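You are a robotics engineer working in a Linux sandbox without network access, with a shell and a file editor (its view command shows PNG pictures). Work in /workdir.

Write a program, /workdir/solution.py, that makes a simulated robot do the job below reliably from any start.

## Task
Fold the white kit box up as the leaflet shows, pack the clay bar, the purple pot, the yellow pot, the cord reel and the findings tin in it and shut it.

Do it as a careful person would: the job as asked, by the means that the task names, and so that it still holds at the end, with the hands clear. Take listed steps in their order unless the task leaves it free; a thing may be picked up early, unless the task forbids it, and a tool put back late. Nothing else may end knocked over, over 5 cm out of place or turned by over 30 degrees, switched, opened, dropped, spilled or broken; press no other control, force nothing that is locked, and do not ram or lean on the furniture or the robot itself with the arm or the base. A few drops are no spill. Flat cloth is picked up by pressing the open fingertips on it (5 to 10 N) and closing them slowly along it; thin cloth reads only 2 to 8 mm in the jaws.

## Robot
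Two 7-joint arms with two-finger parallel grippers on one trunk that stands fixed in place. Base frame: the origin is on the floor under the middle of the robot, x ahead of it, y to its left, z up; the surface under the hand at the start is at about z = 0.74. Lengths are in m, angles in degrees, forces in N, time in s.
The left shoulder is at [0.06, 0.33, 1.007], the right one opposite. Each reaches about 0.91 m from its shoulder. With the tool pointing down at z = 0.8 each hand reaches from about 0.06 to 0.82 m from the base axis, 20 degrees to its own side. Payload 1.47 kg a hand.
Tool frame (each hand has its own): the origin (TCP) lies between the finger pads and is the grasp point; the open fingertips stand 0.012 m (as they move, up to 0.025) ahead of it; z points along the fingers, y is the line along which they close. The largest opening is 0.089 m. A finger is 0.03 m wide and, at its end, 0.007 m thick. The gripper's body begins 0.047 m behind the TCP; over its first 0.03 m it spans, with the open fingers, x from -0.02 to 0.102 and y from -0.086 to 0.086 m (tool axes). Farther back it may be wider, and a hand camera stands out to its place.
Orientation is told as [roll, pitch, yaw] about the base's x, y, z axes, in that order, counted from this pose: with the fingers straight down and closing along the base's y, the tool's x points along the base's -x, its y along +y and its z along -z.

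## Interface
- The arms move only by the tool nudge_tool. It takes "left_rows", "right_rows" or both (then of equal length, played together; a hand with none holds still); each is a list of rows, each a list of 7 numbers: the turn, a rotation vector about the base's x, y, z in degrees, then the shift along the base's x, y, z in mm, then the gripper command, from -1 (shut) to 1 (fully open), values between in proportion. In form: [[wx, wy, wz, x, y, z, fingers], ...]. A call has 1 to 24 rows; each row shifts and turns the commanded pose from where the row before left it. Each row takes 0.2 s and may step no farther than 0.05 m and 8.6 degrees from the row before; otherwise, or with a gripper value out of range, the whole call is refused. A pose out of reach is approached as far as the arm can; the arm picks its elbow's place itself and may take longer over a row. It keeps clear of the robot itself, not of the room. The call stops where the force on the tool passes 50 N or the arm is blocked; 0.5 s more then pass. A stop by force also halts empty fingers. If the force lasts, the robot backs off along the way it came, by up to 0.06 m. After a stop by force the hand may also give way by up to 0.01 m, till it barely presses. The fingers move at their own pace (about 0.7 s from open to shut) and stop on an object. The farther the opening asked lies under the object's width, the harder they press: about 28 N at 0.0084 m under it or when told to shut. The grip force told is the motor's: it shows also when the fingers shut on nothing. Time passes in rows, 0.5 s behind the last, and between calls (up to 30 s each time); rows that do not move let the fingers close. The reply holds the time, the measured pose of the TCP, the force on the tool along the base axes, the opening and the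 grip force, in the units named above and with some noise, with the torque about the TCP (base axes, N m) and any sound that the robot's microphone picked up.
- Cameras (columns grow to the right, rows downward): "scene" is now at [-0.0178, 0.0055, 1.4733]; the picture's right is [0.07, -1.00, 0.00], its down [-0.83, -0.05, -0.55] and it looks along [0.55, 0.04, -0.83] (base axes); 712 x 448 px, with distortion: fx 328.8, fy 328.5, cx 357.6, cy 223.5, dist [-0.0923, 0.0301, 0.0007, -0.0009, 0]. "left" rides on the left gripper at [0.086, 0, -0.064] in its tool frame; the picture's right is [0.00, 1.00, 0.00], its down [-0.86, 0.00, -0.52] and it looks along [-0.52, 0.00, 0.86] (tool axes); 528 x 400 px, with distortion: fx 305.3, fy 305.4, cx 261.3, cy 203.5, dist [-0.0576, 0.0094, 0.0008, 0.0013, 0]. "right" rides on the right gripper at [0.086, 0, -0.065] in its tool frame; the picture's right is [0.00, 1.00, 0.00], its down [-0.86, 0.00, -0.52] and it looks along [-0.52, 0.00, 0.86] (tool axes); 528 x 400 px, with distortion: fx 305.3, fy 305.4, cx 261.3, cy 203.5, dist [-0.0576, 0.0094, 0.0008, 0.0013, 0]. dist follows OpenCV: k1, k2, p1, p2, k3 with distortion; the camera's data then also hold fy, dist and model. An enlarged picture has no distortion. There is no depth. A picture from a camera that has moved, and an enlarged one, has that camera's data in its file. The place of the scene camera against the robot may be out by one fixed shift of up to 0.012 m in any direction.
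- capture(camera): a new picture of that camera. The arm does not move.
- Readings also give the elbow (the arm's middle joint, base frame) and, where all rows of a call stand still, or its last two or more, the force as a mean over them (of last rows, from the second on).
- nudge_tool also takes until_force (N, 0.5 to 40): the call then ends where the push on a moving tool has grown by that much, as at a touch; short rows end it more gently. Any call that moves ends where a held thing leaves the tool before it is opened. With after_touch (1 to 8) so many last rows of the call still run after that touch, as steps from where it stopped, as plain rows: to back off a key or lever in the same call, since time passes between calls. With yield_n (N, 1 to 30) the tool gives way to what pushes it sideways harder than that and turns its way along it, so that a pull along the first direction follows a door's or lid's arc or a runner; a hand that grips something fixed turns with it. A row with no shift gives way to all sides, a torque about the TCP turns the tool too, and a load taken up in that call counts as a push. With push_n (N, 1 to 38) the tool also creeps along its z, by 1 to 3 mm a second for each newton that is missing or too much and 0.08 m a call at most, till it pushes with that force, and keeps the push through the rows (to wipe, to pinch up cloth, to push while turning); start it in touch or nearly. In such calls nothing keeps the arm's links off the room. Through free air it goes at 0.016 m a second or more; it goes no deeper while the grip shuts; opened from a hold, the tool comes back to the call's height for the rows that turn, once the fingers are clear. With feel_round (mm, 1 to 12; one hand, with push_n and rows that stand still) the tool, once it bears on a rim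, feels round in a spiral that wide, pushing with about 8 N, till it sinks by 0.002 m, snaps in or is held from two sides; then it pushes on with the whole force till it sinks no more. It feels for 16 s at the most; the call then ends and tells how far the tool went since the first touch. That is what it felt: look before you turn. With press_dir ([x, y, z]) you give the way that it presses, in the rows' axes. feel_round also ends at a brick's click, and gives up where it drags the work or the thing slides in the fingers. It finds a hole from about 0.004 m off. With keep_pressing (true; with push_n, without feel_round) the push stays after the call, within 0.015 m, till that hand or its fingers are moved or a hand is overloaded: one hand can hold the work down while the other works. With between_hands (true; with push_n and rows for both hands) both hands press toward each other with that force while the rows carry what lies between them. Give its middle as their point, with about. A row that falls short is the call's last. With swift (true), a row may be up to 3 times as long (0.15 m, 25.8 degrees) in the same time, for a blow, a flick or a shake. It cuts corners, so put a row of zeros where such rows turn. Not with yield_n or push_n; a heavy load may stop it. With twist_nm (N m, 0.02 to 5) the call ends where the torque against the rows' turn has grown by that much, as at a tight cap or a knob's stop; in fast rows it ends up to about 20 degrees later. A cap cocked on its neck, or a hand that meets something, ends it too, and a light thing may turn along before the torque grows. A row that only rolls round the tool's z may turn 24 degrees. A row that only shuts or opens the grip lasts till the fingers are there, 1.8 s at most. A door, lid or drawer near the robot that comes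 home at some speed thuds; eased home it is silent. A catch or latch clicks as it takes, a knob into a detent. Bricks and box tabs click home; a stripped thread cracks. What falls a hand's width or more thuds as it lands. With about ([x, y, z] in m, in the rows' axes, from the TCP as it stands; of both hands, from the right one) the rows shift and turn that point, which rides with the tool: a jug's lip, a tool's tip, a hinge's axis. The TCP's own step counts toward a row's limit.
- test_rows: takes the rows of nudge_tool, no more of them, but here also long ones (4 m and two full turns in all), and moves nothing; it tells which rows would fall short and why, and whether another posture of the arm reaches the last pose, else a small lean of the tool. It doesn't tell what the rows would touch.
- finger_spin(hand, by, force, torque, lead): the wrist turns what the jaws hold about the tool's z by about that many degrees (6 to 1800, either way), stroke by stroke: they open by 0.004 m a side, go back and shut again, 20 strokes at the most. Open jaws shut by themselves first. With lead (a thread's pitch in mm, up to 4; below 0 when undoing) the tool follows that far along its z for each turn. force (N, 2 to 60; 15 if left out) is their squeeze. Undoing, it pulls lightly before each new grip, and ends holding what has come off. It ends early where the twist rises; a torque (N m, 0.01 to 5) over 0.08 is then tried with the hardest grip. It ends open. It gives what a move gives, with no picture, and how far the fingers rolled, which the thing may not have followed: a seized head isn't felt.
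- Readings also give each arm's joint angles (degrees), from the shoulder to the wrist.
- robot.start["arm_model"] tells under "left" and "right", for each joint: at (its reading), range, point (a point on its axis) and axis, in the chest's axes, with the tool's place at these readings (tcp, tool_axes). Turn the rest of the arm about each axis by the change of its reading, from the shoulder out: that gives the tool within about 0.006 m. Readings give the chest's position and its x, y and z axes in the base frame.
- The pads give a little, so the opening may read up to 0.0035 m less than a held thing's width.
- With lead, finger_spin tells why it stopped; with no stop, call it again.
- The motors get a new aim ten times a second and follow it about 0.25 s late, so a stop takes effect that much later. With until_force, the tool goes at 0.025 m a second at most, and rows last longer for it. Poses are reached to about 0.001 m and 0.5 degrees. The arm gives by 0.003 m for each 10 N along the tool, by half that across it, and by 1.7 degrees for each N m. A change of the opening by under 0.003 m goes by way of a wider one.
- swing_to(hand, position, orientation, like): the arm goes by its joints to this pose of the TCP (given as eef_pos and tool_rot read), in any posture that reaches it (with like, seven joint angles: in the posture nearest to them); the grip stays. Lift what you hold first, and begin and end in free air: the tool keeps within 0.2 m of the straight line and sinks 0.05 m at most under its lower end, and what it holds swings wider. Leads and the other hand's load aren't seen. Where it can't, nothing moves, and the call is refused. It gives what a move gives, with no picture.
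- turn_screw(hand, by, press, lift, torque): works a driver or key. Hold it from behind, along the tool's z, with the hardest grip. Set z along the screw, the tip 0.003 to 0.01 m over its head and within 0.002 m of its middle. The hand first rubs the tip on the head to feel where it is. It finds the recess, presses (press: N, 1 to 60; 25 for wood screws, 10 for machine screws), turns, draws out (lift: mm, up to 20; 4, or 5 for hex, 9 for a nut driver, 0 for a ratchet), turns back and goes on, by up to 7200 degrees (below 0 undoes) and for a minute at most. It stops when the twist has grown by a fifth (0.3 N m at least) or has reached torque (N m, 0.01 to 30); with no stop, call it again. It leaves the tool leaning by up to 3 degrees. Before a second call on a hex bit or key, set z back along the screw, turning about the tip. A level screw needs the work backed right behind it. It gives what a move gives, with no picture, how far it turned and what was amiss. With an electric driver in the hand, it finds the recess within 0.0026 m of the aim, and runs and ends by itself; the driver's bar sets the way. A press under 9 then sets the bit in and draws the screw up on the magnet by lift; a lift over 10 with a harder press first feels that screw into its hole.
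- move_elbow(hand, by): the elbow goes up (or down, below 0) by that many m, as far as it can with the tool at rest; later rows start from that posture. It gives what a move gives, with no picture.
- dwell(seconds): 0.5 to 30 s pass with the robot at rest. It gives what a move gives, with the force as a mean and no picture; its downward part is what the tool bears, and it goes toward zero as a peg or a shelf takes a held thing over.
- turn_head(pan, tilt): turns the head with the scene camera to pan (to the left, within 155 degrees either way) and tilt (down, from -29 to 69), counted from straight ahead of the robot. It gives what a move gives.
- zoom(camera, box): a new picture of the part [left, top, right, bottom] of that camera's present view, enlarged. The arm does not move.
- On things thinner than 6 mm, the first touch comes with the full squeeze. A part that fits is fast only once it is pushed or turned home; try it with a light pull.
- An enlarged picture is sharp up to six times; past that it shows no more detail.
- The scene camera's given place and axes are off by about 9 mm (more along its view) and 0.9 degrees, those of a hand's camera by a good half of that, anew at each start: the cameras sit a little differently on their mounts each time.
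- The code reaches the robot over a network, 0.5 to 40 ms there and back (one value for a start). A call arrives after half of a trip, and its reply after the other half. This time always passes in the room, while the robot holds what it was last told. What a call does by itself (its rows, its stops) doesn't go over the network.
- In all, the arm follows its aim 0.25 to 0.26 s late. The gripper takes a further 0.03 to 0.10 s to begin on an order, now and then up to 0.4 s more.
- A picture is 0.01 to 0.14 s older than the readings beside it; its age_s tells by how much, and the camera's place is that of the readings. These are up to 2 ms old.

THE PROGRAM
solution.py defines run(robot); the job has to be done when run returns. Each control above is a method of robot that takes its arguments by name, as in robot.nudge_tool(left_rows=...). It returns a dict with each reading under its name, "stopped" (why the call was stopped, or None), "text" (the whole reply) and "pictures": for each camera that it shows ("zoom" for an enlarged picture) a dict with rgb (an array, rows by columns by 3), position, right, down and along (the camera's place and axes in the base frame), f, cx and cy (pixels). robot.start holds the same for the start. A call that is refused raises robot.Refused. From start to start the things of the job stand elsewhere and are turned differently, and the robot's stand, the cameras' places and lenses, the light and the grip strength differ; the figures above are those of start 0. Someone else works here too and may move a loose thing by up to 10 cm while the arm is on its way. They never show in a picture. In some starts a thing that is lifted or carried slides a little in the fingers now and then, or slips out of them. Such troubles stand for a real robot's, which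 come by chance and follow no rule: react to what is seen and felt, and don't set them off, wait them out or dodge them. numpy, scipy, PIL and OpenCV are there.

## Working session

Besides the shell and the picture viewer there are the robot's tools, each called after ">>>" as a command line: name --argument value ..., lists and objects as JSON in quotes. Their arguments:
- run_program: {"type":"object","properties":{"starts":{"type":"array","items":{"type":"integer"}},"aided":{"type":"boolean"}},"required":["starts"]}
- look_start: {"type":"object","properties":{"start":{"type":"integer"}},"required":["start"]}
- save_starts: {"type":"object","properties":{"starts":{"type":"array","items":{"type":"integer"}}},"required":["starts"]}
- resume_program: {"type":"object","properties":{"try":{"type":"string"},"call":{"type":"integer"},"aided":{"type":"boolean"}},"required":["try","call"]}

Start 0 reads:
time_s: 0.0
left_eef_pos: [0.4453, 0.1262, 1.0237]
left_tool_rot: [0.0, 0.0, 0.0]
left_contact_force: [-0.1, -0.5, 0.2]
left_wrist_torque: [0.03, 0.02, 0.01]
left_width: 0.0889
left_grip_force: 0.1
left_joint angles: [35.8, -8.2, -7.4, 116.5, -1.1, 71.7, -151.2]
left_elbow: [0.0709, 0.3284, 1.3047]
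right_eef_pos: [0.4087, -0.2173, 1.0523]
right_tool_rot: [0.0, 0.0, 0.0]
right_contact_force: [-0.3, 0.3, -0.3]
right_wrist_torque: [-0.01, -0.02, 0.0]
right_width: 0.0887
right_grip_force: 0.1
right_joint angles: [28.2, -22.2, -8.4, 124.5, -3.3, 77.5, -159.0]
right_elbow: [0.0091, -0.3641, 1.2991]
chest position: [-0.0001, -0.0001, 1.007]
chest axes: [[1.0, 0.0, 0.0], [0.0, 1.0, 0.0], [0.0, 0.0, 1.0]]
head pan, tilt: [3.7, 56.4]
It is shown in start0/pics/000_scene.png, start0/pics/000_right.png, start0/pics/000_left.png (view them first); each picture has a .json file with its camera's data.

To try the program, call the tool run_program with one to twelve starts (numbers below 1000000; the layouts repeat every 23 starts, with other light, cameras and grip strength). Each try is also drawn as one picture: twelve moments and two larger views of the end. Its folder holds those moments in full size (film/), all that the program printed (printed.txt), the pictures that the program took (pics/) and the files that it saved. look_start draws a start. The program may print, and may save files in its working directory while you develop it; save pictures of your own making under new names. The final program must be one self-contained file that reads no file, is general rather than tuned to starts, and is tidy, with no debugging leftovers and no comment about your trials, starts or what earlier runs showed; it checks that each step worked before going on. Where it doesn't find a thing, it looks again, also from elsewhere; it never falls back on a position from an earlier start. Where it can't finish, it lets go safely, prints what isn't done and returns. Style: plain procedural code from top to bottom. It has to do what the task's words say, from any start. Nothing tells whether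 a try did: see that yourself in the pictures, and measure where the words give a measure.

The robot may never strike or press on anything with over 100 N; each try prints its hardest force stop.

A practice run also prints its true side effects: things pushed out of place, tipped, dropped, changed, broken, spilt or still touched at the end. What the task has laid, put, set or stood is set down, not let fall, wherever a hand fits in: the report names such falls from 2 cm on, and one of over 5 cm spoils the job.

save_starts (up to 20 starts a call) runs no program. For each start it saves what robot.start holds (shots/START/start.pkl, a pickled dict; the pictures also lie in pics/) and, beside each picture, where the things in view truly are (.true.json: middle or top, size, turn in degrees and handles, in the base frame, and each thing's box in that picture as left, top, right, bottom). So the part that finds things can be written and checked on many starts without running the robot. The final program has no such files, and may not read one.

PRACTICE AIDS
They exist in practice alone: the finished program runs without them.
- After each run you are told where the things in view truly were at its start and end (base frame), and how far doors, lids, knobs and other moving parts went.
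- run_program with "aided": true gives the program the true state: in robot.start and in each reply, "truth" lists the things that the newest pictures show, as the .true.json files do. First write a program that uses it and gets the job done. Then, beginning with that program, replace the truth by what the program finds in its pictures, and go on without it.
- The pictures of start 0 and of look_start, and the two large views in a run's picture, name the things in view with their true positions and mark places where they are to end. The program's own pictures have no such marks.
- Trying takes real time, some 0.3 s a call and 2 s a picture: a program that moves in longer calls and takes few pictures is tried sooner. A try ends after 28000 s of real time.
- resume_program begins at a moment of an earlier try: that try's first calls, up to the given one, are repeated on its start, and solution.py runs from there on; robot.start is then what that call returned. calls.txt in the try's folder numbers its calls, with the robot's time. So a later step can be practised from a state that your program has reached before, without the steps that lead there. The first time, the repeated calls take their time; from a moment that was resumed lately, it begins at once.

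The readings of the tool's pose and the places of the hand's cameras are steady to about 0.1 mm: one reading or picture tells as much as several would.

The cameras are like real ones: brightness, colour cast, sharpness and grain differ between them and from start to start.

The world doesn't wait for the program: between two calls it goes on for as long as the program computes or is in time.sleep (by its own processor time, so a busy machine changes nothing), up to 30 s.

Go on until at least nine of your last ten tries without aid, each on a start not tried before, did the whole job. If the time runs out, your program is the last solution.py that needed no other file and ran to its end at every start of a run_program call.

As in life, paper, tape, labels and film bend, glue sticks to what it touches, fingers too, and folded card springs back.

```bash
cd /workdir; ls -laR . | head -50; cat start0/pics/*.json; nproc; free -g; python3 -c "import cv2, scipy, numpy; print(cv2.__version__, scipy.__version__, numpy.__version__)"; pip list 2>/dev/null
```

```text
.:
total 16
drwxr-xr-x  4 agent agent 4096 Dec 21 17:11 .
drwxr-xr-x 22 root  root  4096 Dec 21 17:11 ..
drwxr-xr-x  2 agent agent 4096 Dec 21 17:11 pics
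drwxr-xr-x  3 agent agent 4096 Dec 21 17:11 start0

./pics:
total 8
drwxr-xr-x 2 agent agent 4096 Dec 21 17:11 .
drwxr-xr-x 4 agent agent 4096 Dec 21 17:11 ..

./start0:
total 12
drwxr-xr-x 3 agent agent 4096 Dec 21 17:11 .
drwxr-xr-x 4 agent agent 4096 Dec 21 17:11 ..
drwxr-xr-x 2 agent agent 4096 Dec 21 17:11 pics

./start0/pics:
total 944
drwxr-xr-x 2 agent agent   4096 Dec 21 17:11 .
drwxr-xr-x 3 agent agent   4096 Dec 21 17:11 ..
-rw-r--r-- 1 agent agent    267 Jan  1  1970 000_left.json
-rw-r--r-- 1 agent agent 264881 Jan  1  1970 000_left.png
-rw-r--r-- 1 agent agent    273 Jan  1  1970 000_right.json
-rw-r--r-- 1 agent agent 276642 Jan  1  1970 000_right.png
-rw-r--r-- 1 agent agent    278 Jan  1  1970 000_scene.json
-rw-r--r-- 1 agent agent 397792 Jan  1  1970 000_scene.png
{"position": [0.3601, 0.127, 1.0873], "right": [0.0008, 1.0, 0.0018], "down": [0.856, -0.0015, 0.517], "along": [0.517, 0.0012, -0.856], "f": 305.3, "cx": 261.3, "cy": 203.5, "fy": 305.4, "dist": [-0.0576, 0.0094, 0.0008, 0.0013, 0], "model": "radial", "age_s": 0.04}{"position": [0.3219, -0.2171, 1.1167], "right": [0.0009, 1.0, 0.0018], "down": [0.8563, -0.0017, 0.5166], "along": [0.5166, 0.0011, -0.8563], "f": 305.3, "cx": 261.3, "cy": 203.5, "fy": 305.4, "dist": [-0.0576, 0.0094, 0.0008, 0.0013, 0], "model": "radial", "age_s": 0.03}{"position": [-0.0178, 0.0055, 1.4733], "right": [0.0652, -0.9979, 0.0], "down": [-0.8307, -0.0542, -0.5541], "along": [0.5529, 0.0361, -0.8325], "f": 328.8, "cx": 357.6, "cy": 223.5, "fy": 328.5, "dist": [-0.0923, 0.0301, 0.0007, -0.0009, 0], "model": "radial", "age_s": 0.031}2
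               total        used        free      shared  buff/cache   available
Mem:               3           0           3           0           0           3
Swap:              0           0           0
4.12.0 1.16.1 2.3.5
```

View /workdir/start0/pics/000_scene.png

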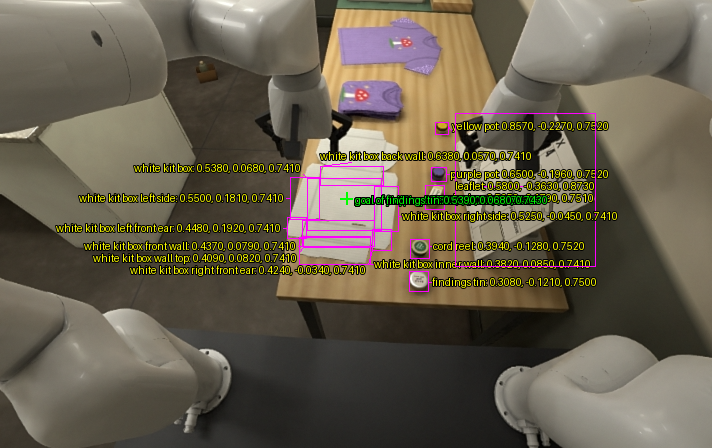

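View /workdir/start0/pics/000_right.png

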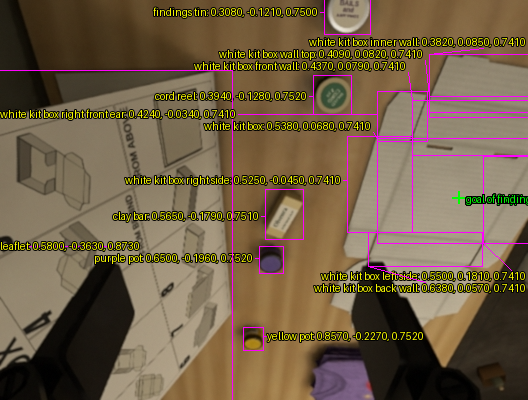

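View /workdir/start0/pics/000_left.png

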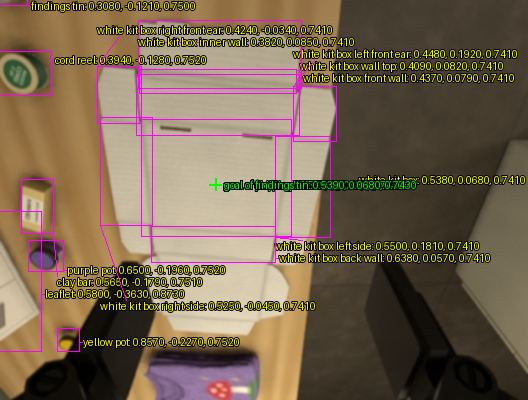

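>>> save_starts --starts '[0,1,2,3,4,5,6,7,8,9,10,11]'

```text
shots/0: start.pkl, pics/000_scene.true.json, pics/000_right.true.json, pics/000_left.true.json
shots/1: start.pkl, pics/000_scene.true.json, pics/000_right.true.json, pics/000_left.true.json
shots/2: start.pkl, pics/000_scene.true.json, pics/000_right.true.json, pics/000_left.true.json
shots/3: start.pkl, pics/000_scene.true.json, pics/000_right.true.json, pics/000_left.true.json
shots/4: start.pkl, pics/000_scene.true.json, pics/000_right.true.json, pics/000_left.true.json
shots/5: start.pkl, pics/000_scene.true.json, pics/000_right.true.json, pics/000_left.true.json
shots/6: start.pkl, pics/000_scene.true.json, pics/000_right.true.json, pics/000_left.true.json
shots/7: start.pkl, pics/000_scene.true.json, pics/000_right.true.json, pics/000_left.true.json
shots/8: start.pkl, pics/000_scene.true.json, pics/000_right.true.json, pics/000_left.true.json
shots/9: start.pkl, pics/000_scene.true.json, pics/000_right.true.json, pics/000_left.true.json
shots/10: start.pkl, pics/000_scene.true.json, pics/000_right.true.json, pics/000_left.true.json
shots/11: start.pkl, pics/000_scene.true.json, pics/000_right.true.json, pics/000_left.true.json
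```

>>> save_starts --starts '[12,13,14,15,16,17,18,19,20,21,22]'

```text
shots/12: start.pkl, pics/000_scene.true.json, pics/000_right.true.json, pics/000_left.true.json
shots/13: start.pkl, pics/000_scene.true.json, pics/000_right.true.json, pics/000_left.true.json
shots/14: start.pkl, pics/000_scene.true.json, pics/000_right.true.json, pics/000_left.true.json
shots/15: start.pkl, pics/000_scene.true.json, pics/000_right.true.json, pics/000_left.true.json
shots/16: start.pkl, pics/000_scene.true.json, pics/000_right.true.json, pics/000_left.true.json
shots/17: start.pkl, pics/000_scene.true.json, pics/000_right.true.json, pics/000_left.true.json
shots/18: start.pkl, pics/000_scene.true.json, pics/000_right.true.json, pics/000_left.true.json
shots/19: start.pkl, pics/000_scene.true.json, pics/000_right.true.json, pics/000_left.true.json
shots/20: start.pkl, pics/000_scene.true.json, pics/000_right.true.json, pics/000_left.true.json
shots/21: start.pkl, pics/000_scene.true.json, pics/000_right.true.json, pics/000_left.true.json
shots/22: start.pkl, pics/000_scene.true.json, pics/000_right.true.json, pics/000_left.true.json
```

```bash
cd /workdir; ls shots/0 shots/0/pics; cat shots/0/pics/000_scene.true.json; python3 -c "
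import pickle
d=pickle.load(open('shots/0/start.pkl','rb'))
for k,v in d.items():
    if k=='pictures':
        for c,p in v.items(): print(c,{a:(b if a!='rgb' else b.shape) for a,b in p.items()})
    else: print(k,':',v)
"
```

```text
shots/0:
pics
start.pkl

shots/0/pics:
000_left.json
000_left.png
000_left.true.json
000_right.json
000_right.png
000_right.true.json
000_scene.json
000_scene.png
000_scene.true.json
{"time_s": 0.0, "things": [{"name": "white kit box", "centre": [0.538, 0.068, 0.741], "size": [0.178, 0.153, 0.003], "yaw": -96.0, "tilt": 0, "foot_top_z": [0.74, 0.743], "box": [307, 178, 381, 230]}, {"name": "clay bar", "centre": [0.565, -0.179, 0.751], "size": [0.07, 0.028, 0.022], "yaw": 156.0, "tilt": 0, "foot_top_z": [0.74, 0.762], "box": [425, 185, 444, 209]}, {"name": "white kit box inside", "top": [0.539, 0.068, 0.743], "size": [0.151, 0.116], "yaw": -96.0}, {"name": "purple pot", "centre": [0.65, -0.196, 0.752], "size": [0.039, 0.039, 0.025], "yaw": 101.0, "tilt": 0, "foot_top_z": [0.74, 0.765], "box": [431, 167, 446, 181]}, {"name": "yellow pot", "centre": [0.857, -0.227, 0.752], "size": [0.039, 0.039, 0.025], "yaw": -34.0, "tilt": 0, "foot_top_z": [0.74, 0.765], "box": [435, 122, 448, 134]}, {"name": "cord reel", "centre": [0.394, -0.128, 0.752], "size": [0.04, 0.04, 0.024], "yaw": -37.0, "tilt": 0, "foot_top_z": [0.74, 0.764], "box": [410, 239, 429, 258]}, {"name": "findings tin", "centre": [0.308, -0.121, 0.75], "size": [0.044, 0.044, 0.02], "yaw": 87.0, "tilt": 0, "foot_top_z": [0.74, 0.76], "box": [409, 271, 428, 291]}, {"name": "white kit box front wall", "centre": [0.437, 0.079, 0.741], "moves": "turns", "axis": [0.11, 0.99, 0.0], "pivot": [0.461, 0.076, 0.741], "now": -0.0, "shut_open": [90.0, 0.0], "box": [302, 220, 374, 246]}, {"name": "white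 kit box wall top", "centre": [0.409, 0.082, 0.741], "moves": "turns", "axis": [0.11, 0.99, 0.0], "pivot": [0.413, 0.082, 0.741], "now": -0.0, "shut_open": [90.0, 0.0], "box": [303, 236, 370, 247]}, {"name": "white kit box left front ear", "centre": [0.448, 0.192, 0.741], "handles": [[0.424, 0.185, 0.741]], "moves": "turns", "axis": [0.11, 0.99, 0.0], "pivot": [0.477, 0.19, 0.741], "now": -0.0, "shut_open": [90.0, 0.0], "box": [287, 217, 306, 238]}, {"name": "white kit box inner wall", "centre": [0.382, 0.085, 0.741], "handles": [[0.366, 0.087, 0.741]], "moves": "turns", "axis": [0.11, 0.99, 0.0], "pivot": [0.406, 0.082, 0.741], "now": 0.0, "shut_open": [90.0, 0.0], "box": [299, 237, 370, 264]}, {"name": "white kit box left side", "centre": [0.55, 0.181, 0.741], "moves": "turns", "axis": [0.99, -0.11, 0.0], "pivot": [0.547, 0.157, 0.741], "now": 0.0, "shut_open": [90.0, 0.0], "box": [290, 177, 319, 219]}, {"name": "leaflet", "centre": [0.58, -0.363, 0.873], "size": [0.42, 0.193, 0.265], "yaw": 180.0, "tilt": 0, "foot_top_z": [0.74, 1.005], "box": [455, 113, 595, 266]}, {"name": "white kit box right front ear", "centre": [0.424, -0.034, 0.741], "handles": [[0.401, -0.027, 0.741]], "moves": "turns", "axis": [0.11, 0.99, 0.0], "pivot": [0.453, -0.037, 0.741], "now": -0.0, "shut_open": [90.0, 0.0], "box": [372, 229, 391, 250]}, {"name": "white kit box right side", "centre": [0.525, -0.045, 0.741], "moves": "turns", "axis": [-0.99, 0.11, 0.0], "pivot": [0.528, -0.02, 0.741], "now": 0.0, "shut_open": [90.0, 0.0], "box": [374, 186, 398, 231]}, {"name": "white kit box back wall", "centre": [0.638, 0.057, 0.741], "moves": "turns", "axis": [-0.11, -0.99, 0.0], "pivot": [0.614, 0.06, 0.741], "now": -0.0, "shut_open": [90.0, 0.0], "box": [320, 166, 383, 185]}]}stopped : None
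text : time_s: 0.0
left_eef_pos: [0.4453, 0.1262, 1.0237]
left_tool_rot: [0.0, 0.0, 0.0]
left_contact_force: [-0.1, -0.5, 0.2]
left_wrist_torque: [0.03, 0.02, 0.01]
left_width: 0.0889
left_grip_force: 0.1
left_joint angles: [35.8, -8.2, -7.4, 116.5, -1.1, 71.7, -151.2]
left_elbow: [0.0709, 0.3284, 1.3047]
right_eef_pos: [0.4087, -0.2173, 1.0523]
right_tool_rot: [0.0, 0.0, 0.0]
right_contact_force: [-0.3, 0.3, -0.3]
right_wrist_torque: [-0.01, -0.02, 0.0]
right_width: 0.0887
right_grip_force: 0.1
right_joint angles: [28.2, -22.2, -8.4, 124.5, -3.3, 77.5, -159.0]
right_elbow: [0.0091, -0.3641, 1.2991]
chest position: [-0.0001, -0.0001, 1.007]
chest axes: [[1.0, 0.0, 0.0], [0.0, 1.0, 0.0], [0.0, 0.0, 1.0]]
head pan, tilt: [3.7, 56.4]
time_s : 0.0
left_eef_pos : [0.4453, 0.1262, 1.0237]
left_tool_rot : [0.0, 0.0, 0.0]
left_contact_force : [-0.1, -0.5, 0.2]
left_wrist_torque : [0.03, 0.02, 0.01]
left_width : 0.0889
left_grip_force : 0.1
left_joint angles : [35.8, -8.2, -7.4, 116.5, -1.1, 71.7, -151.2]
left_elbow : [0.0709, 0.3284, 1.3047]
right_eef_pos : [0.4087, -0.2173, 1.0523]
right_tool_rot : [0.0, 0.0, 0.0]
right_contact_force : [-0.3, 0.3, -0.3]
right_wrist_torque : [-0.01, -0.02, 0.0]
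right_width : 0.0887
right_grip_force : 0.1
right_joint angles : [28.2, -22.2, -8.4, 124.5, -3.3, 77.5, -159.0]
right_elbow : [0.0091, -0.3641, 1.2991]
chest position : [-0.0001, -0.0001, 1.007]
chest axes : [[1.0, 0.0, 0.0], [0.0, 1.0, 0.0], [0.0, 0.0, 1.0]]
head pan, tilt : [3.7, 56.4]
scene {'position': array([-0.0178,  0.0055,  1.4733]), 'right': array([ 0.0652, -0.9979,  0.    ]), 'down': array([-0.8307, -0.0542, -0.5541]), 'along': array([ 0.5529,  0.0361, -0.8325]), 'f': 328.8, 'cx': 357.6, 'cy': 223.5, 'fy': 328.5, 'dist': array([-0.0923,  0.0301,  0.0007, -0.0009,  0.    ]), 'model': 'radial', 'age_s': 0.031, 'rgb': (448, 712, 3)}
right {'position': array([ 0.3219, -0.2171,  1.1167]), 'right': array([9.0e-04, 1.0e+00, 1.8e-03]), 'down': array([ 0.8563, -0.0017,  0.5166]), 'along': array([ 0.5166,  0.0011, -0.8563]), 'f': 305.3, 'cx': 261.3, 'cy': 203.5, 'fy': 305.4, 'dist': array([-0.0576,  0.0094,  0.0008,  0.0013,  0.    ]), 'model': 'radial', 'age_s': 0.03, 'rgb': (400, 528, 3)}
left {'position': array([0.3601, 0.127 , 1.0873]), 'right': array([8.0e-04, 1.0e+00, 1.8e-03]), 'down': array([ 0.856 , -0.0015,  0.517 ]), 'along': array([ 0.517 ,  0.0012, -0.856 ]), 'f': 305.3, 'cx': 261.3, 'cy': 203.5, 'fy': 305.4, 'dist': array([-0.0576,  0.0094,  0.0008,  0.0013,  0.    ]), 'model': 'radial', 'age_s': 0.04, 'rgb': (400, 528, 3)}
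arm_model : {'left': {'at': [35.81, -8.25, -7.41, 116.48, -1.13, 71.71, -151.17], 'range': [[-175.0, 175.0], [-116.0, 118.0], [-175.0, 175.0], [-3.0, 181.0], [-175.0, 175.0], [-95.0, 178.0], [-175.0, 175.0]], 'point': [[0.06, 0.33, 0.0], [0.06, 0.33, 0.0], [0.0259, 0.3546, 0.29], [0.0717, 0.3299, 0.2974], [0.3786, 0.1628, 0.2635], [0.3786, 0.1628, 0.2635], [0.4452, 0.1261, 0.1665]], 'axis': [[0.0, 0.0, -1.0], [0.5851, 0.8109, 0.0], [0.1164, -0.084, -0.9897], [0.4767, 0.8789, -0.0185], [-0.8318, 0.4578, 0.3139], [0.4822, 0.8761, 0.0002], [-0.0001, -0.0001, 1.0]], 'slides': [False, False, False, False, False, False, False], 'tcp': [0.4452, 0.1261, 0.0167], 'tool_axes': [[-1.0, 0.0, -0.0001], [0.0, 1.0, 0.0001], [0.0001, 0.0001, -1.0]]}, 'right': {'at': [28.17, -22.17, -8.45, 124.49, -3.25, 77.48, -158.96], 'range': [[-175.0, 175.0], [-116.0, 118.0], [-175.0, 175.0], [-3.0, 181.0], [-175.0, 175.0], [-95.0, 178.0], [-175.0, 175.0]], 'point': [[0.06, -0.33, 0.0], [0.06, -0.33, 0.0], [-0.0375, -0.3822, 0.2713], [0.0086, -0.3663, 0.2909], [0.3379, -0.2443, 0.2922], [0.3379, -0.2443, 0.2922], [0.4088, -0.217, 0.1952]], 'axis': [[0.0, 0.0, 1.0], [-0.472, 0.8816, 0.0], [-0.3326, -0.1781, 0.9261], [-0.347, 0.9362, 0.0554], [0.9111, 0.3505, -0.2168], [-0.3591, 0.9333, 0.0], [0.0001, 0.0, -1.0]], 'slides': [False, False, False, False, False, False, False], 'tcp': [0.4088, -0.217, 0.0454], 'tool_axes': [[-1.0, 0.0, -0.0001], [0.0, 1.0, 0.0], [0.0001, 0.0, -1.0]]}}
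```

```bash
cd /workdir; mkdir -p tools view; cat > tools/mont.py <<'E'
import sys, cv2, numpy as np
def mont(paths, out, cols=3, scale=1.0, labels=None):
    ims=[cv2.imread(p) if isinstance(p,str) else p for p in paths]
    ims=[cv2.resize(i,None,fx=scale,fy=scale,interpolation=cv2.INTER_AREA if scale<1 else cv2.INTER_CUBIC) for i in ims]
    h=max(i.shape[0] for i in ims); w=max(i.shape[1] for i in ims)
    rows=(len(ims)+cols-1)//cols
    M=np.zeros((rows*h,cols*w,3),np.uint8)
    for k,i in enumerate(ims):
        r,c=divmod(k,cols); M[r*h:r*h+i.shape[0],c*w:c*w+i.shape[1]]=i
        lab=labels[k] if labels else (paths[k][-28:] if isinstance(paths[k],str) else str(k))
        cv2.putText(M,lab,(c*w+3,r*h+14),0,0.45,(0,255,255),1)
    cv2.imwrite(out,M)
if __name__=='__main__':
    mont(sys.argv[4:],sys.argv[1],int(sys.argv[2]),float(sys.argv[3]))
E
python3 tools/mont.py view/a.png 3 0.85 $(for i in 0 1 2 3 4 5 6 7 8 9 10 11; do echo shots/$i/pics/000_scene.png; done)
python3 tools/mont.py view/b.png 3 0.85 $(for i in 12 13 14 15 16 17 18 19 20 21 22; do echo shots/$i/pics/000_scene.png; done)
python3 - <<'E'
import json
for s in range(23):
    T={}
    for c in ['scene','left','right']:
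        for t in json.load(open(f'shots/{s}/pics/000_{c}.true.json'))['things']: T[t['name']]=t
    b=T['white kit box']
    print(s,'box',b['centre'],b['size'],b['yaw'],'leaf',T.get('leaflet',{}).get('centre'),T.get('leaflet',{}).get('yaw'))
    print('    ',' | '.join(f"{n} {t['centre'][:2]} {t['size']} {t['yaw']}" for n,t in T.items() if 'kit box' not in n and n!='leaflet' and 'size' in t))
E
```

```text
0 box [0.538, 0.068, 0.741] [0.178, 0.153, 0.003] -96.0 leaf [0.58, -0.363, 0.873] 180.0
     clay bar [0.565, -0.179] [0.07, 0.028, 0.022] 156.0 | purple pot [0.65, -0.196] [0.039, 0.039, 0.025] 101.0 | yellow pot [0.857, -0.227] [0.039, 0.039, 0.025] -34.0 | cord reel [0.394, -0.128] [0.04, 0.04, 0.024] -37.0 | findings tin [0.308, -0.121] [0.044, 0.044, 0.02] 87.0
1 box [0.452, 0.022, 0.741] [0.178, 0.153, 0.003] -93.0 leaf [0.61, -0.359, 0.873] -180.0
     clay bar [0.616, -0.189] [0.07, 0.028, 0.022] 156.0 | purple pot [0.814, -0.069] [0.039, 0.039, 0.025] 102.0 | yellow pot [0.819, -0.151] [0.039, 0.039, 0.025] -52.0 | cord reel [0.519, -0.214] [0.04, 0.04, 0.024] 44.0 | findings tin [0.431, -0.196] [0.044, 0.044, 0.02] 174.0
2 box [0.459, 0.03, 0.741] [0.178, 0.153, 0.003] -57.0 leaf [0.607, -0.358, 0.873] -178.0
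     clay bar [0.633, -0.172] [0.07, 0.028, 0.022] -10.0 | purple pot [0.819, -0.191] [0.039, 0.039, 0.025] 174.0 | yellow pot [0.68, -0.056] [0.039, 0.039, 0.025] 133.0 | cord reel [0.533, -0.176] [0.04, 0.04, 0.024] -156.0 | findings tin [0.334, -0.176] [0.044, 0.044, 0.02] -101.0
3 box [0.494, 0.012, 0.741] [0.178, 0.153, 0.003] -86.0 leaf [0.532, -0.338, 0.873] 178.0
     clay bar [0.628, -0.18] [0.07, 0.028, 0.022] -149.0 | purple pot [0.813, -0.183] [0.039, 0.039, 0.025] 108.0 | yellow pot [0.73, -0.157] [0.039, 0.039, 0.025] -8.0 | cord reel [0.353, -0.133] [0.04, 0.04, 0.024] 16.0 | findings tin [0.482, -0.179] [0.044, 0.044, 0.02] -47.0
4 box [0.555, 0.126, 0.741] [0.178, 0.153, 0.003] -45.0 leaf None None
     clay bar [0.833, 0.087] [0.07, 0.028, 0.022] -25.0 | purple pot [0.915, 0.189] [0.039, 0.039, 0.025] -100.0 | yellow pot [0.677, -0.09] [0.039, 0.039, 0.025] 167.0 | cord reel [0.598, -0.106] [0.04, 0.04, 0.024] -123.0 | findings tin [0.625, -0.238] [0.044, 0.044, 0.02] 172.0
5 box [0.504, 0.029, 0.741] [0.178, 0.153, 0.003] -65.0 leaf [0.626, -0.36, 0.873] 179.0
     clay bar [0.64, -0.169] [0.07, 0.028, 0.022] 149.0 | purple pot [0.737, -0.129] [0.039, 0.039, 0.025] 156.0 | yellow pot [0.778, -0.2] [0.039, 0.039, 0.025] -33.0 | cord reel [0.544, -0.164] [0.04, 0.04, 0.024] 174.0 | findings tin [0.404, -0.207] [0.044, 0.044, 0.02] 77.0
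6 box [0.456, 0.035, 0.741] [0.178, 0.153, 0.003] -101.0 leaf [0.622, -0.361, 0.873] 180.0
     clay bar [0.597, -0.191] [0.07, 0.028, 0.022] -48.0 | purple pot [0.827, -0.187] [0.039, 0.039, 0.025] 140.0 | yellow pot [0.753, -0.167] [0.039, 0.039, 0.025] 13.0 | cord reel [0.511, -0.202] [0.04, 0.04, 0.024] -79.0 | findings tin [0.39, -0.157] [0.044, 0.044, 0.02] -155.0
7 box [0.479, 0.027, 0.741] [0.178, 0.153, 0.003] -80.0 leaf [0.573, -0.344, 0.873] 179.0
     clay bar [0.555, -0.164] [0.07, 0.028, 0.022] 59.0 | purple pot [0.856, -0.303] [0.039, 0.039, 0.025] -173.0 | yellow pot [0.828, -0.188] [0.039, 0.039, 0.025] -142.0 | cord reel [0.73, -0.075] [0.04, 0.04, 0.024] 83.0 | findings tin [0.318, -0.145] [0.044, 0.044, 0.02] 167.0
8 box [0.484, 0.059, 0.741] [0.178, 0.153, 0.003] -89.0 leaf [0.608, -0.355, 0.873] -179.0
     clay bar [0.76, -0.178] [0.07, 0.028, 0.022] -42.0 | purple pot [0.897, -0.194] [0.039, 0.039, 0.025] 153.0 | yellow pot [0.806, -0.082] [0.039, 0.039, 0.025] 65.0 | cord reel [0.612, -0.116] [0.04, 0.04, 0.024] -59.0 | findings tin [0.444, -0.199] [0.044, 0.044, 0.02] -49.0
9 box [0.583, 0.093, 0.741] [0.178, 0.153, 0.003] -25.0 leaf None None
     clay bar [0.729, -0.109] [0.07, 0.028, 0.022] 162.0 | purple pot [0.824, 0.213] [0.039, 0.039, 0.025] 65.0 | yellow pot [0.782, 0.054] [0.039, 0.039, 0.025] 51.0 | cord reel [0.581, -0.285] [0.04, 0.04, 0.024] 38.0 | findings tin [0.608, -0.172] [0.044, 0.044, 0.02] 53.0
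10 box [0.495, 0.039, 0.741] [0.178, 0.153, 0.003] -66.0 leaf [0.584, -0.366, 0.873] -180.0
     clay bar [0.304, -0.134] [0.07, 0.028, 0.022] 91.0 | purple pot [0.595, -0.192] [0.039, 0.039, 0.025] -65.0 | yellow pot [0.706, -0.153] [0.039, 0.039, 0.025] 86.0 | cord reel [0.793, -0.164] [0.04, 0.04, 0.024] -32.0 | findings tin [0.389, -0.2] [0.044, 0.044, 0.02] 150.0
11 box [0.558, 0.17, 0.741] [0.178, 0.153, 0.003] -23.0 leaf None None
     clay bar [0.846, 0.096] [0.07, 0.028, 0.022] -78.0 | purple pot [0.856, 0.212] [0.039, 0.039, 0.025] -67.0 | yellow pot [0.747, 0.061] [0.039, 0.039, 0.025] 87.0 | cord reel [0.615, -0.064] [0.04, 0.04, 0.024] 33.0 | findings tin [0.544, -0.109] [0.044, 0.044, 0.02] 135.0
12 box [0.521, 0.164, 0.741] [0.178, 0.153, 0.003] -45.0 leaf None None
     clay bar [0.721, 0.064] [0.07, 0.028, 0.022] -132.0 | purple pot [0.836, 0.215] [0.039, 0.039, 0.025] -30.0 | yellow pot [0.787, 0.11] [0.039, 0.039, 0.025] 72.0 | cord reel [0.537, -0.142] [0.04, 0.04, 0.024] -89.0 | findings tin [0.592, -0.03] [0.044, 0.044, 0.02] 28.0
13 box [0.514, 0.043, 0.741] [0.178, 0.153, 0.003] -54.0 leaf [0.656, -0.364, 0.873] 180.0
     clay bar [0.542, -0.198] [0.07, 0.028, 0.022] -65.0 | purple pot [0.788, -0.009] [0.039, 0.039, 0.025] -32.0 | yellow pot [0.823, -0.22] [0.039, 0.039, 0.025] 95.0 | cord reel [0.45, -0.181] [0.04, 0.04, 0.024] 2.0 | findings tin [0.37, -0.172] [0.044, 0.044, 0.02] -128.0
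14 box [0.471, 0.044, 0.741] [0.178, 0.153, 0.003] -87.0 leaf [0.602, -0.361, 0.873] -180.0
     clay bar [0.464, -0.212] [0.07, 0.028, 0.022] -99.0 | purple pot [0.764, -0.217] [0.039, 0.039, 0.025] 124.0 | yellow pot [0.609, -0.14] [0.039, 0.039, 0.025] 35.0 | cord reel [0.527, -0.209] [0.04, 0.04, 0.024] 6.0 | findings tin [0.349, -0.191] [0.044, 0.044, 0.02] 114.0
15 box [0.562, 0.052, 0.741] [0.178, 0.153, 0.003] -115.0 leaf [0.583, -0.355, 0.873] -179.0
     clay bar [0.339, -0.194] [0.07, 0.028, 0.022] 133.0 | purple pot [0.763, -0.213] [0.039, 0.039, 0.025] -83.0 | yellow pot [0.567, -0.193] [0.039, 0.039, 0.025] -172.0 | cord reel [0.882, -0.186] [0.04, 0.04, 0.024] -144.0 | findings tin [0.434, -0.198] [0.044, 0.044, 0.02] 130.0
16 box [0.551, 0.012, 0.741] [0.178, 0.153, 0.003] -81.0 leaf [0.615, -0.358, 0.873] 179.0
     clay bar [0.637, -0.185] [0.07, 0.028, 0.022] 64.0 | purple pot [0.809, -0.104] [0.039, 0.039, 0.025] 52.0 | yellow pot [0.788, -0.189] [0.039, 0.039, 0.025] 98.0 | cord reel [0.533, -0.2] [0.04, 0.04, 0.024] 19.0 | findings tin [0.421, -0.195] [0.044, 0.044, 0.02] 80.0
17 box [0.608, 0.191, 0.741] [0.178, 0.153, 0.003] -26.0 leaf None None
     clay bar [0.835, 0.153] [0.07, 0.028, 0.022] -155.0 | purple pot [0.904, 0.267] [0.039, 0.039, 0.025] -12.0 | yellow pot [0.781, 0.091] [0.039, 0.039, 0.025] -153.0 | cord reel [0.719, 0.001] [0.04, 0.04, 0.024] 66.0 | findings tin [0.623, -0.168] [0.044, 0.044, 0.02] -75.0
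18 box [0.546, 0.019, 0.741] [0.178, 0.153, 0.003] -27.0 leaf None None
     clay bar [0.749, -0.042] [0.07, 0.028, 0.022] -124.0 | purple pot [0.788, 0.085] [0.039, 0.039, 0.025] -102.0 | yellow pot [0.863, 0.108] [0.039, 0.039, 0.025] -89.0 | cord reel [0.844, -0.025] [0.04, 0.04, 0.024] 102.0 | findings tin [0.694, -0.138] [0.044, 0.044, 0.02] 9.0
19 box [0.568, 0.067, 0.741] [0.178, 0.153, 0.003] -102.0 leaf [0.61, -0.358, 0.873] -180.0
     clay bar [0.734, -0.202] [0.07, 0.028, 0.022] -162.0 | purple pot [0.881, -0.238] [0.039, 0.039, 0.025] 87.0 | yellow pot [0.831, -0.108] [0.039, 0.039, 0.025] -5.0 | cord reel [0.609, -0.184] [0.04, 0.04, 0.024] -114.0 | findings tin [0.542, -0.147] [0.044, 0.044, 0.02] -175.0
20 box [0.512, 0.057, 0.741] [0.178, 0.153, 0.003] -77.0 leaf [0.6, -0.347, 0.873] -180.0
     clay bar [0.681, -0.177] [0.07, 0.028, 0.022] -111.0 | purple pot [0.758, -0.172] [0.039, 0.039, 0.025] 161.0 | yellow pot [0.857, -0.264] [0.039, 0.039, 0.025] -93.0 | cord reel [0.453, -0.164] [0.04, 0.04, 0.024] 90.0 | findings tin [0.325, -0.259] [0.044, 0.044, 0.02] -70.0
21 box [0.556, -0.033, 0.741] [0.178, 0.153, 0.003] -31.0 leaf None None
     clay bar [0.773, -0.007] [0.07, 0.028, 0.022] -75.0 | purple pot [0.862, 0.228] [0.039, 0.039, 0.025] 116.0 | yellow pot [0.859, 0.064] [0.039, 0.039, 0.025] 29.0 | cord reel [0.692, -0.277] [0.04, 0.04, 0.024] 69.0 | findings tin [0.707, -0.125] [0.044, 0.044, 0.02] 145.0
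22 box [0.534, -0.288, 0.741] [0.178, 0.153, 0.003] -80.0 leaf [0.543, -0.665, 0.873] -179.0
     clay bar [0.487, -0.502] [0.07, 0.028, 0.022] 112.0 | purple pot [0.569, -0.507] [0.039, 0.039, 0.025] -101.0 | yellow pot [0.738, -0.496] [0.039, 0.039, 0.025] -105.0 | cord reel [0.409, -0.516] [0.04, 0.04, 0.024] -180.0 | findings tin [0.308, -0.424] [0.044, 0.044, 0.02] 94.0
```

View /workdir/view/a.png

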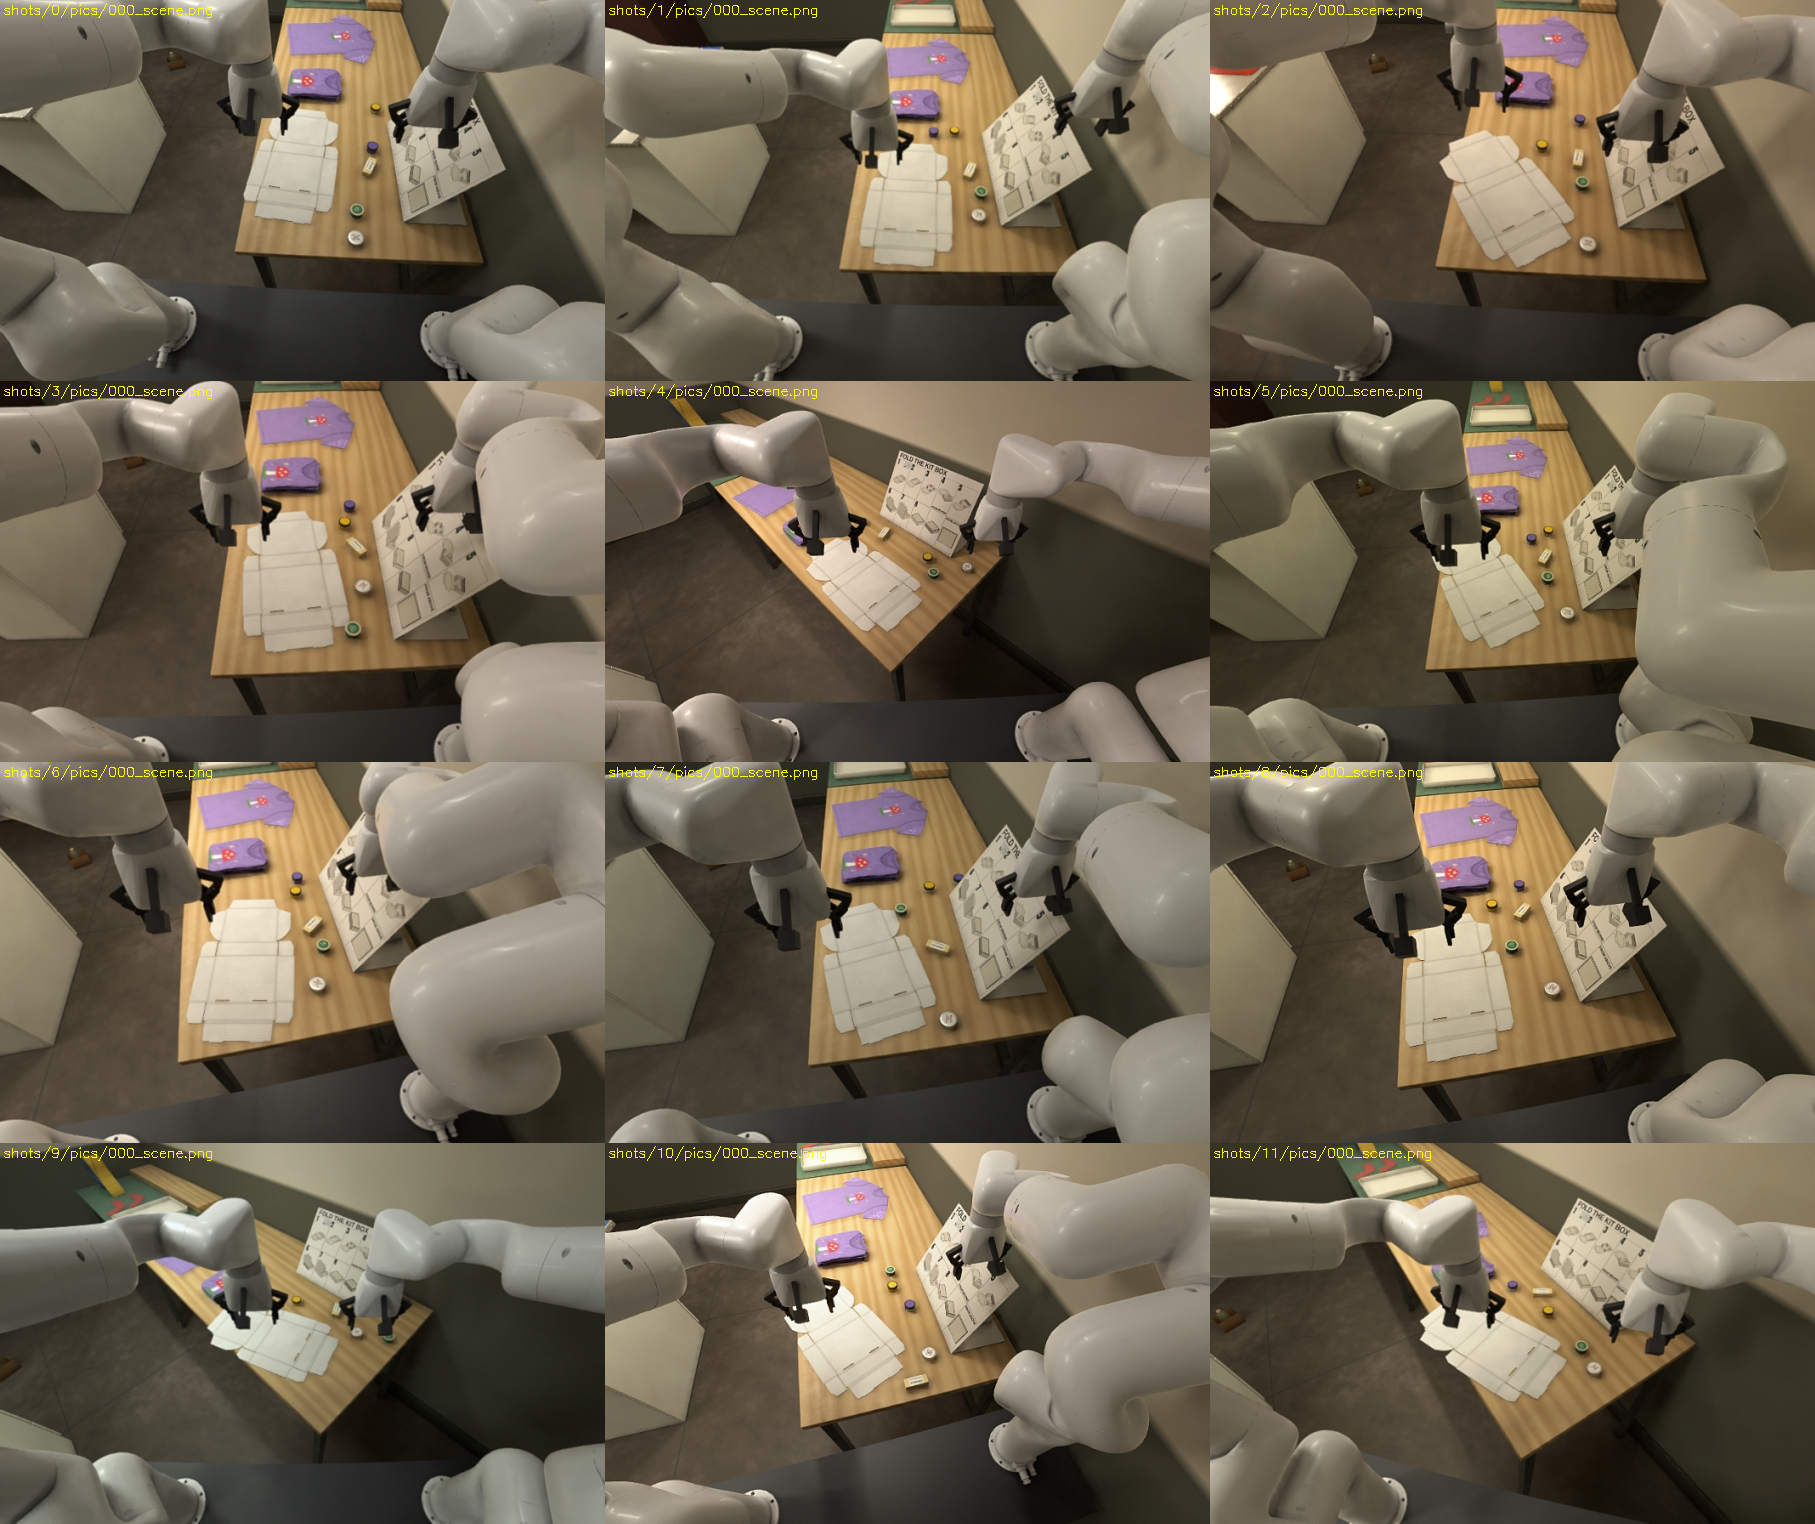

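View /workdir/view/b.png

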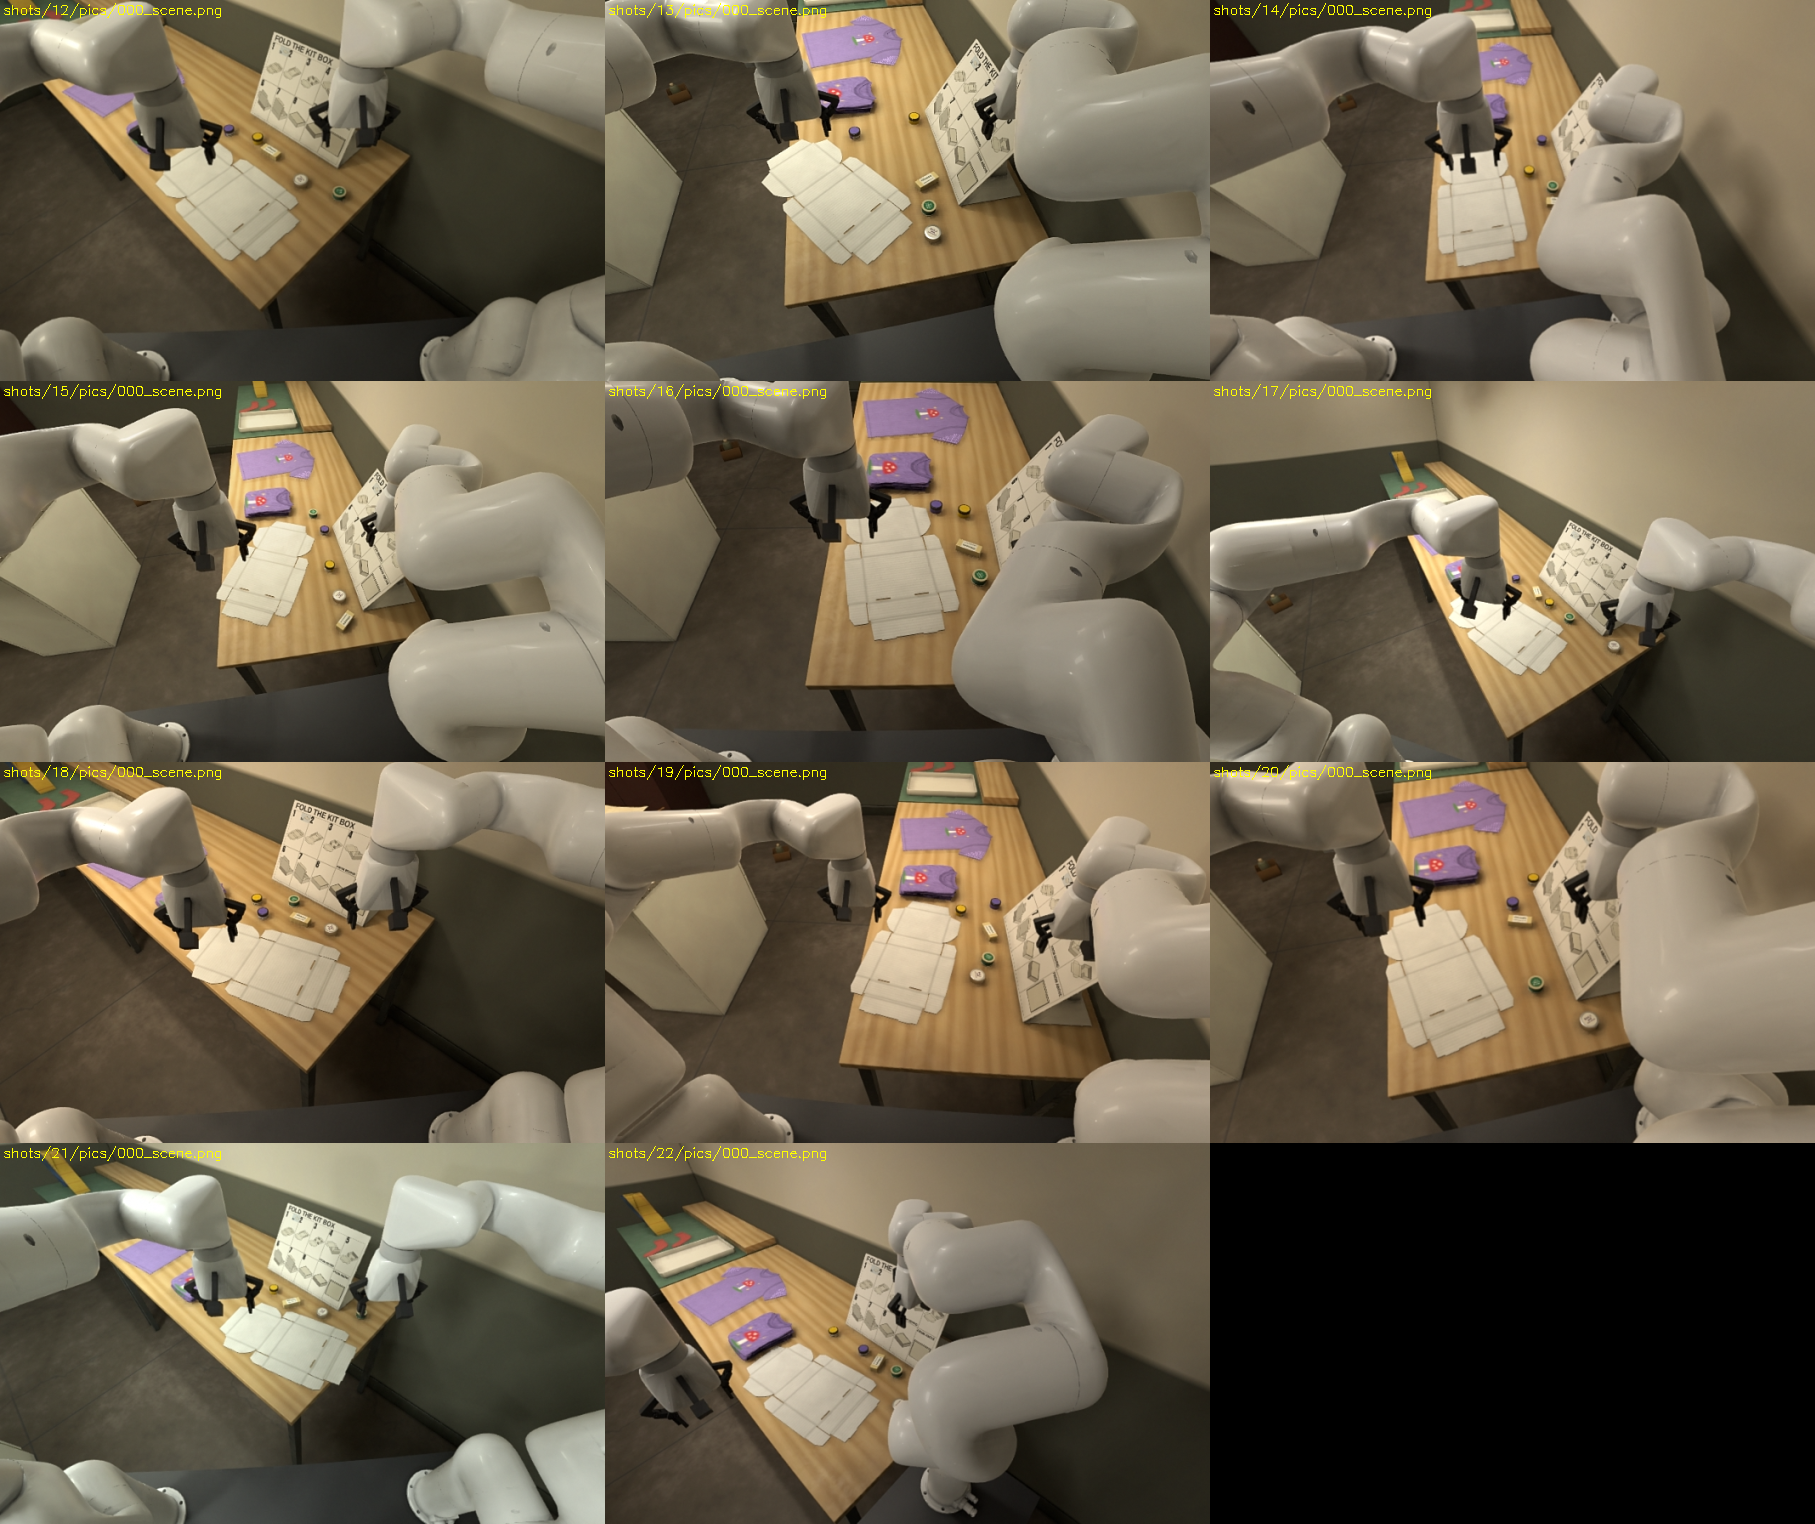

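```bash
cd /workdir; cat > solution.py <<'E'
import numpy as np
def run(robot):
    r=robot.zoom(camera="scene", box=[305,30,445,170])
    r=robot.zoom(camera="scene", box=[310,40,390,120])
    r=robot.zoom(camera="scene", box=[365,55,445,135])
    r=robot.zoom(camera="scene", box=[305,90,385,170])
    r=robot.zoom(camera="scene", box=[350,115,430,195])
    print(r['text'])
    for t in r['truth']: print(t)
    print({k:v for k,v in r['pictures']['zoom'].items() if k!='rgb'}, r['pictures']['zoom']['rgb'].shape)
    r=robot.nudge_tool(left_rows=[[0,0,0,0,0,10,1]]*2)
    print(r['text']); print(r.keys(), r['pictures'].keys())
E
```

```text
(no output)
```

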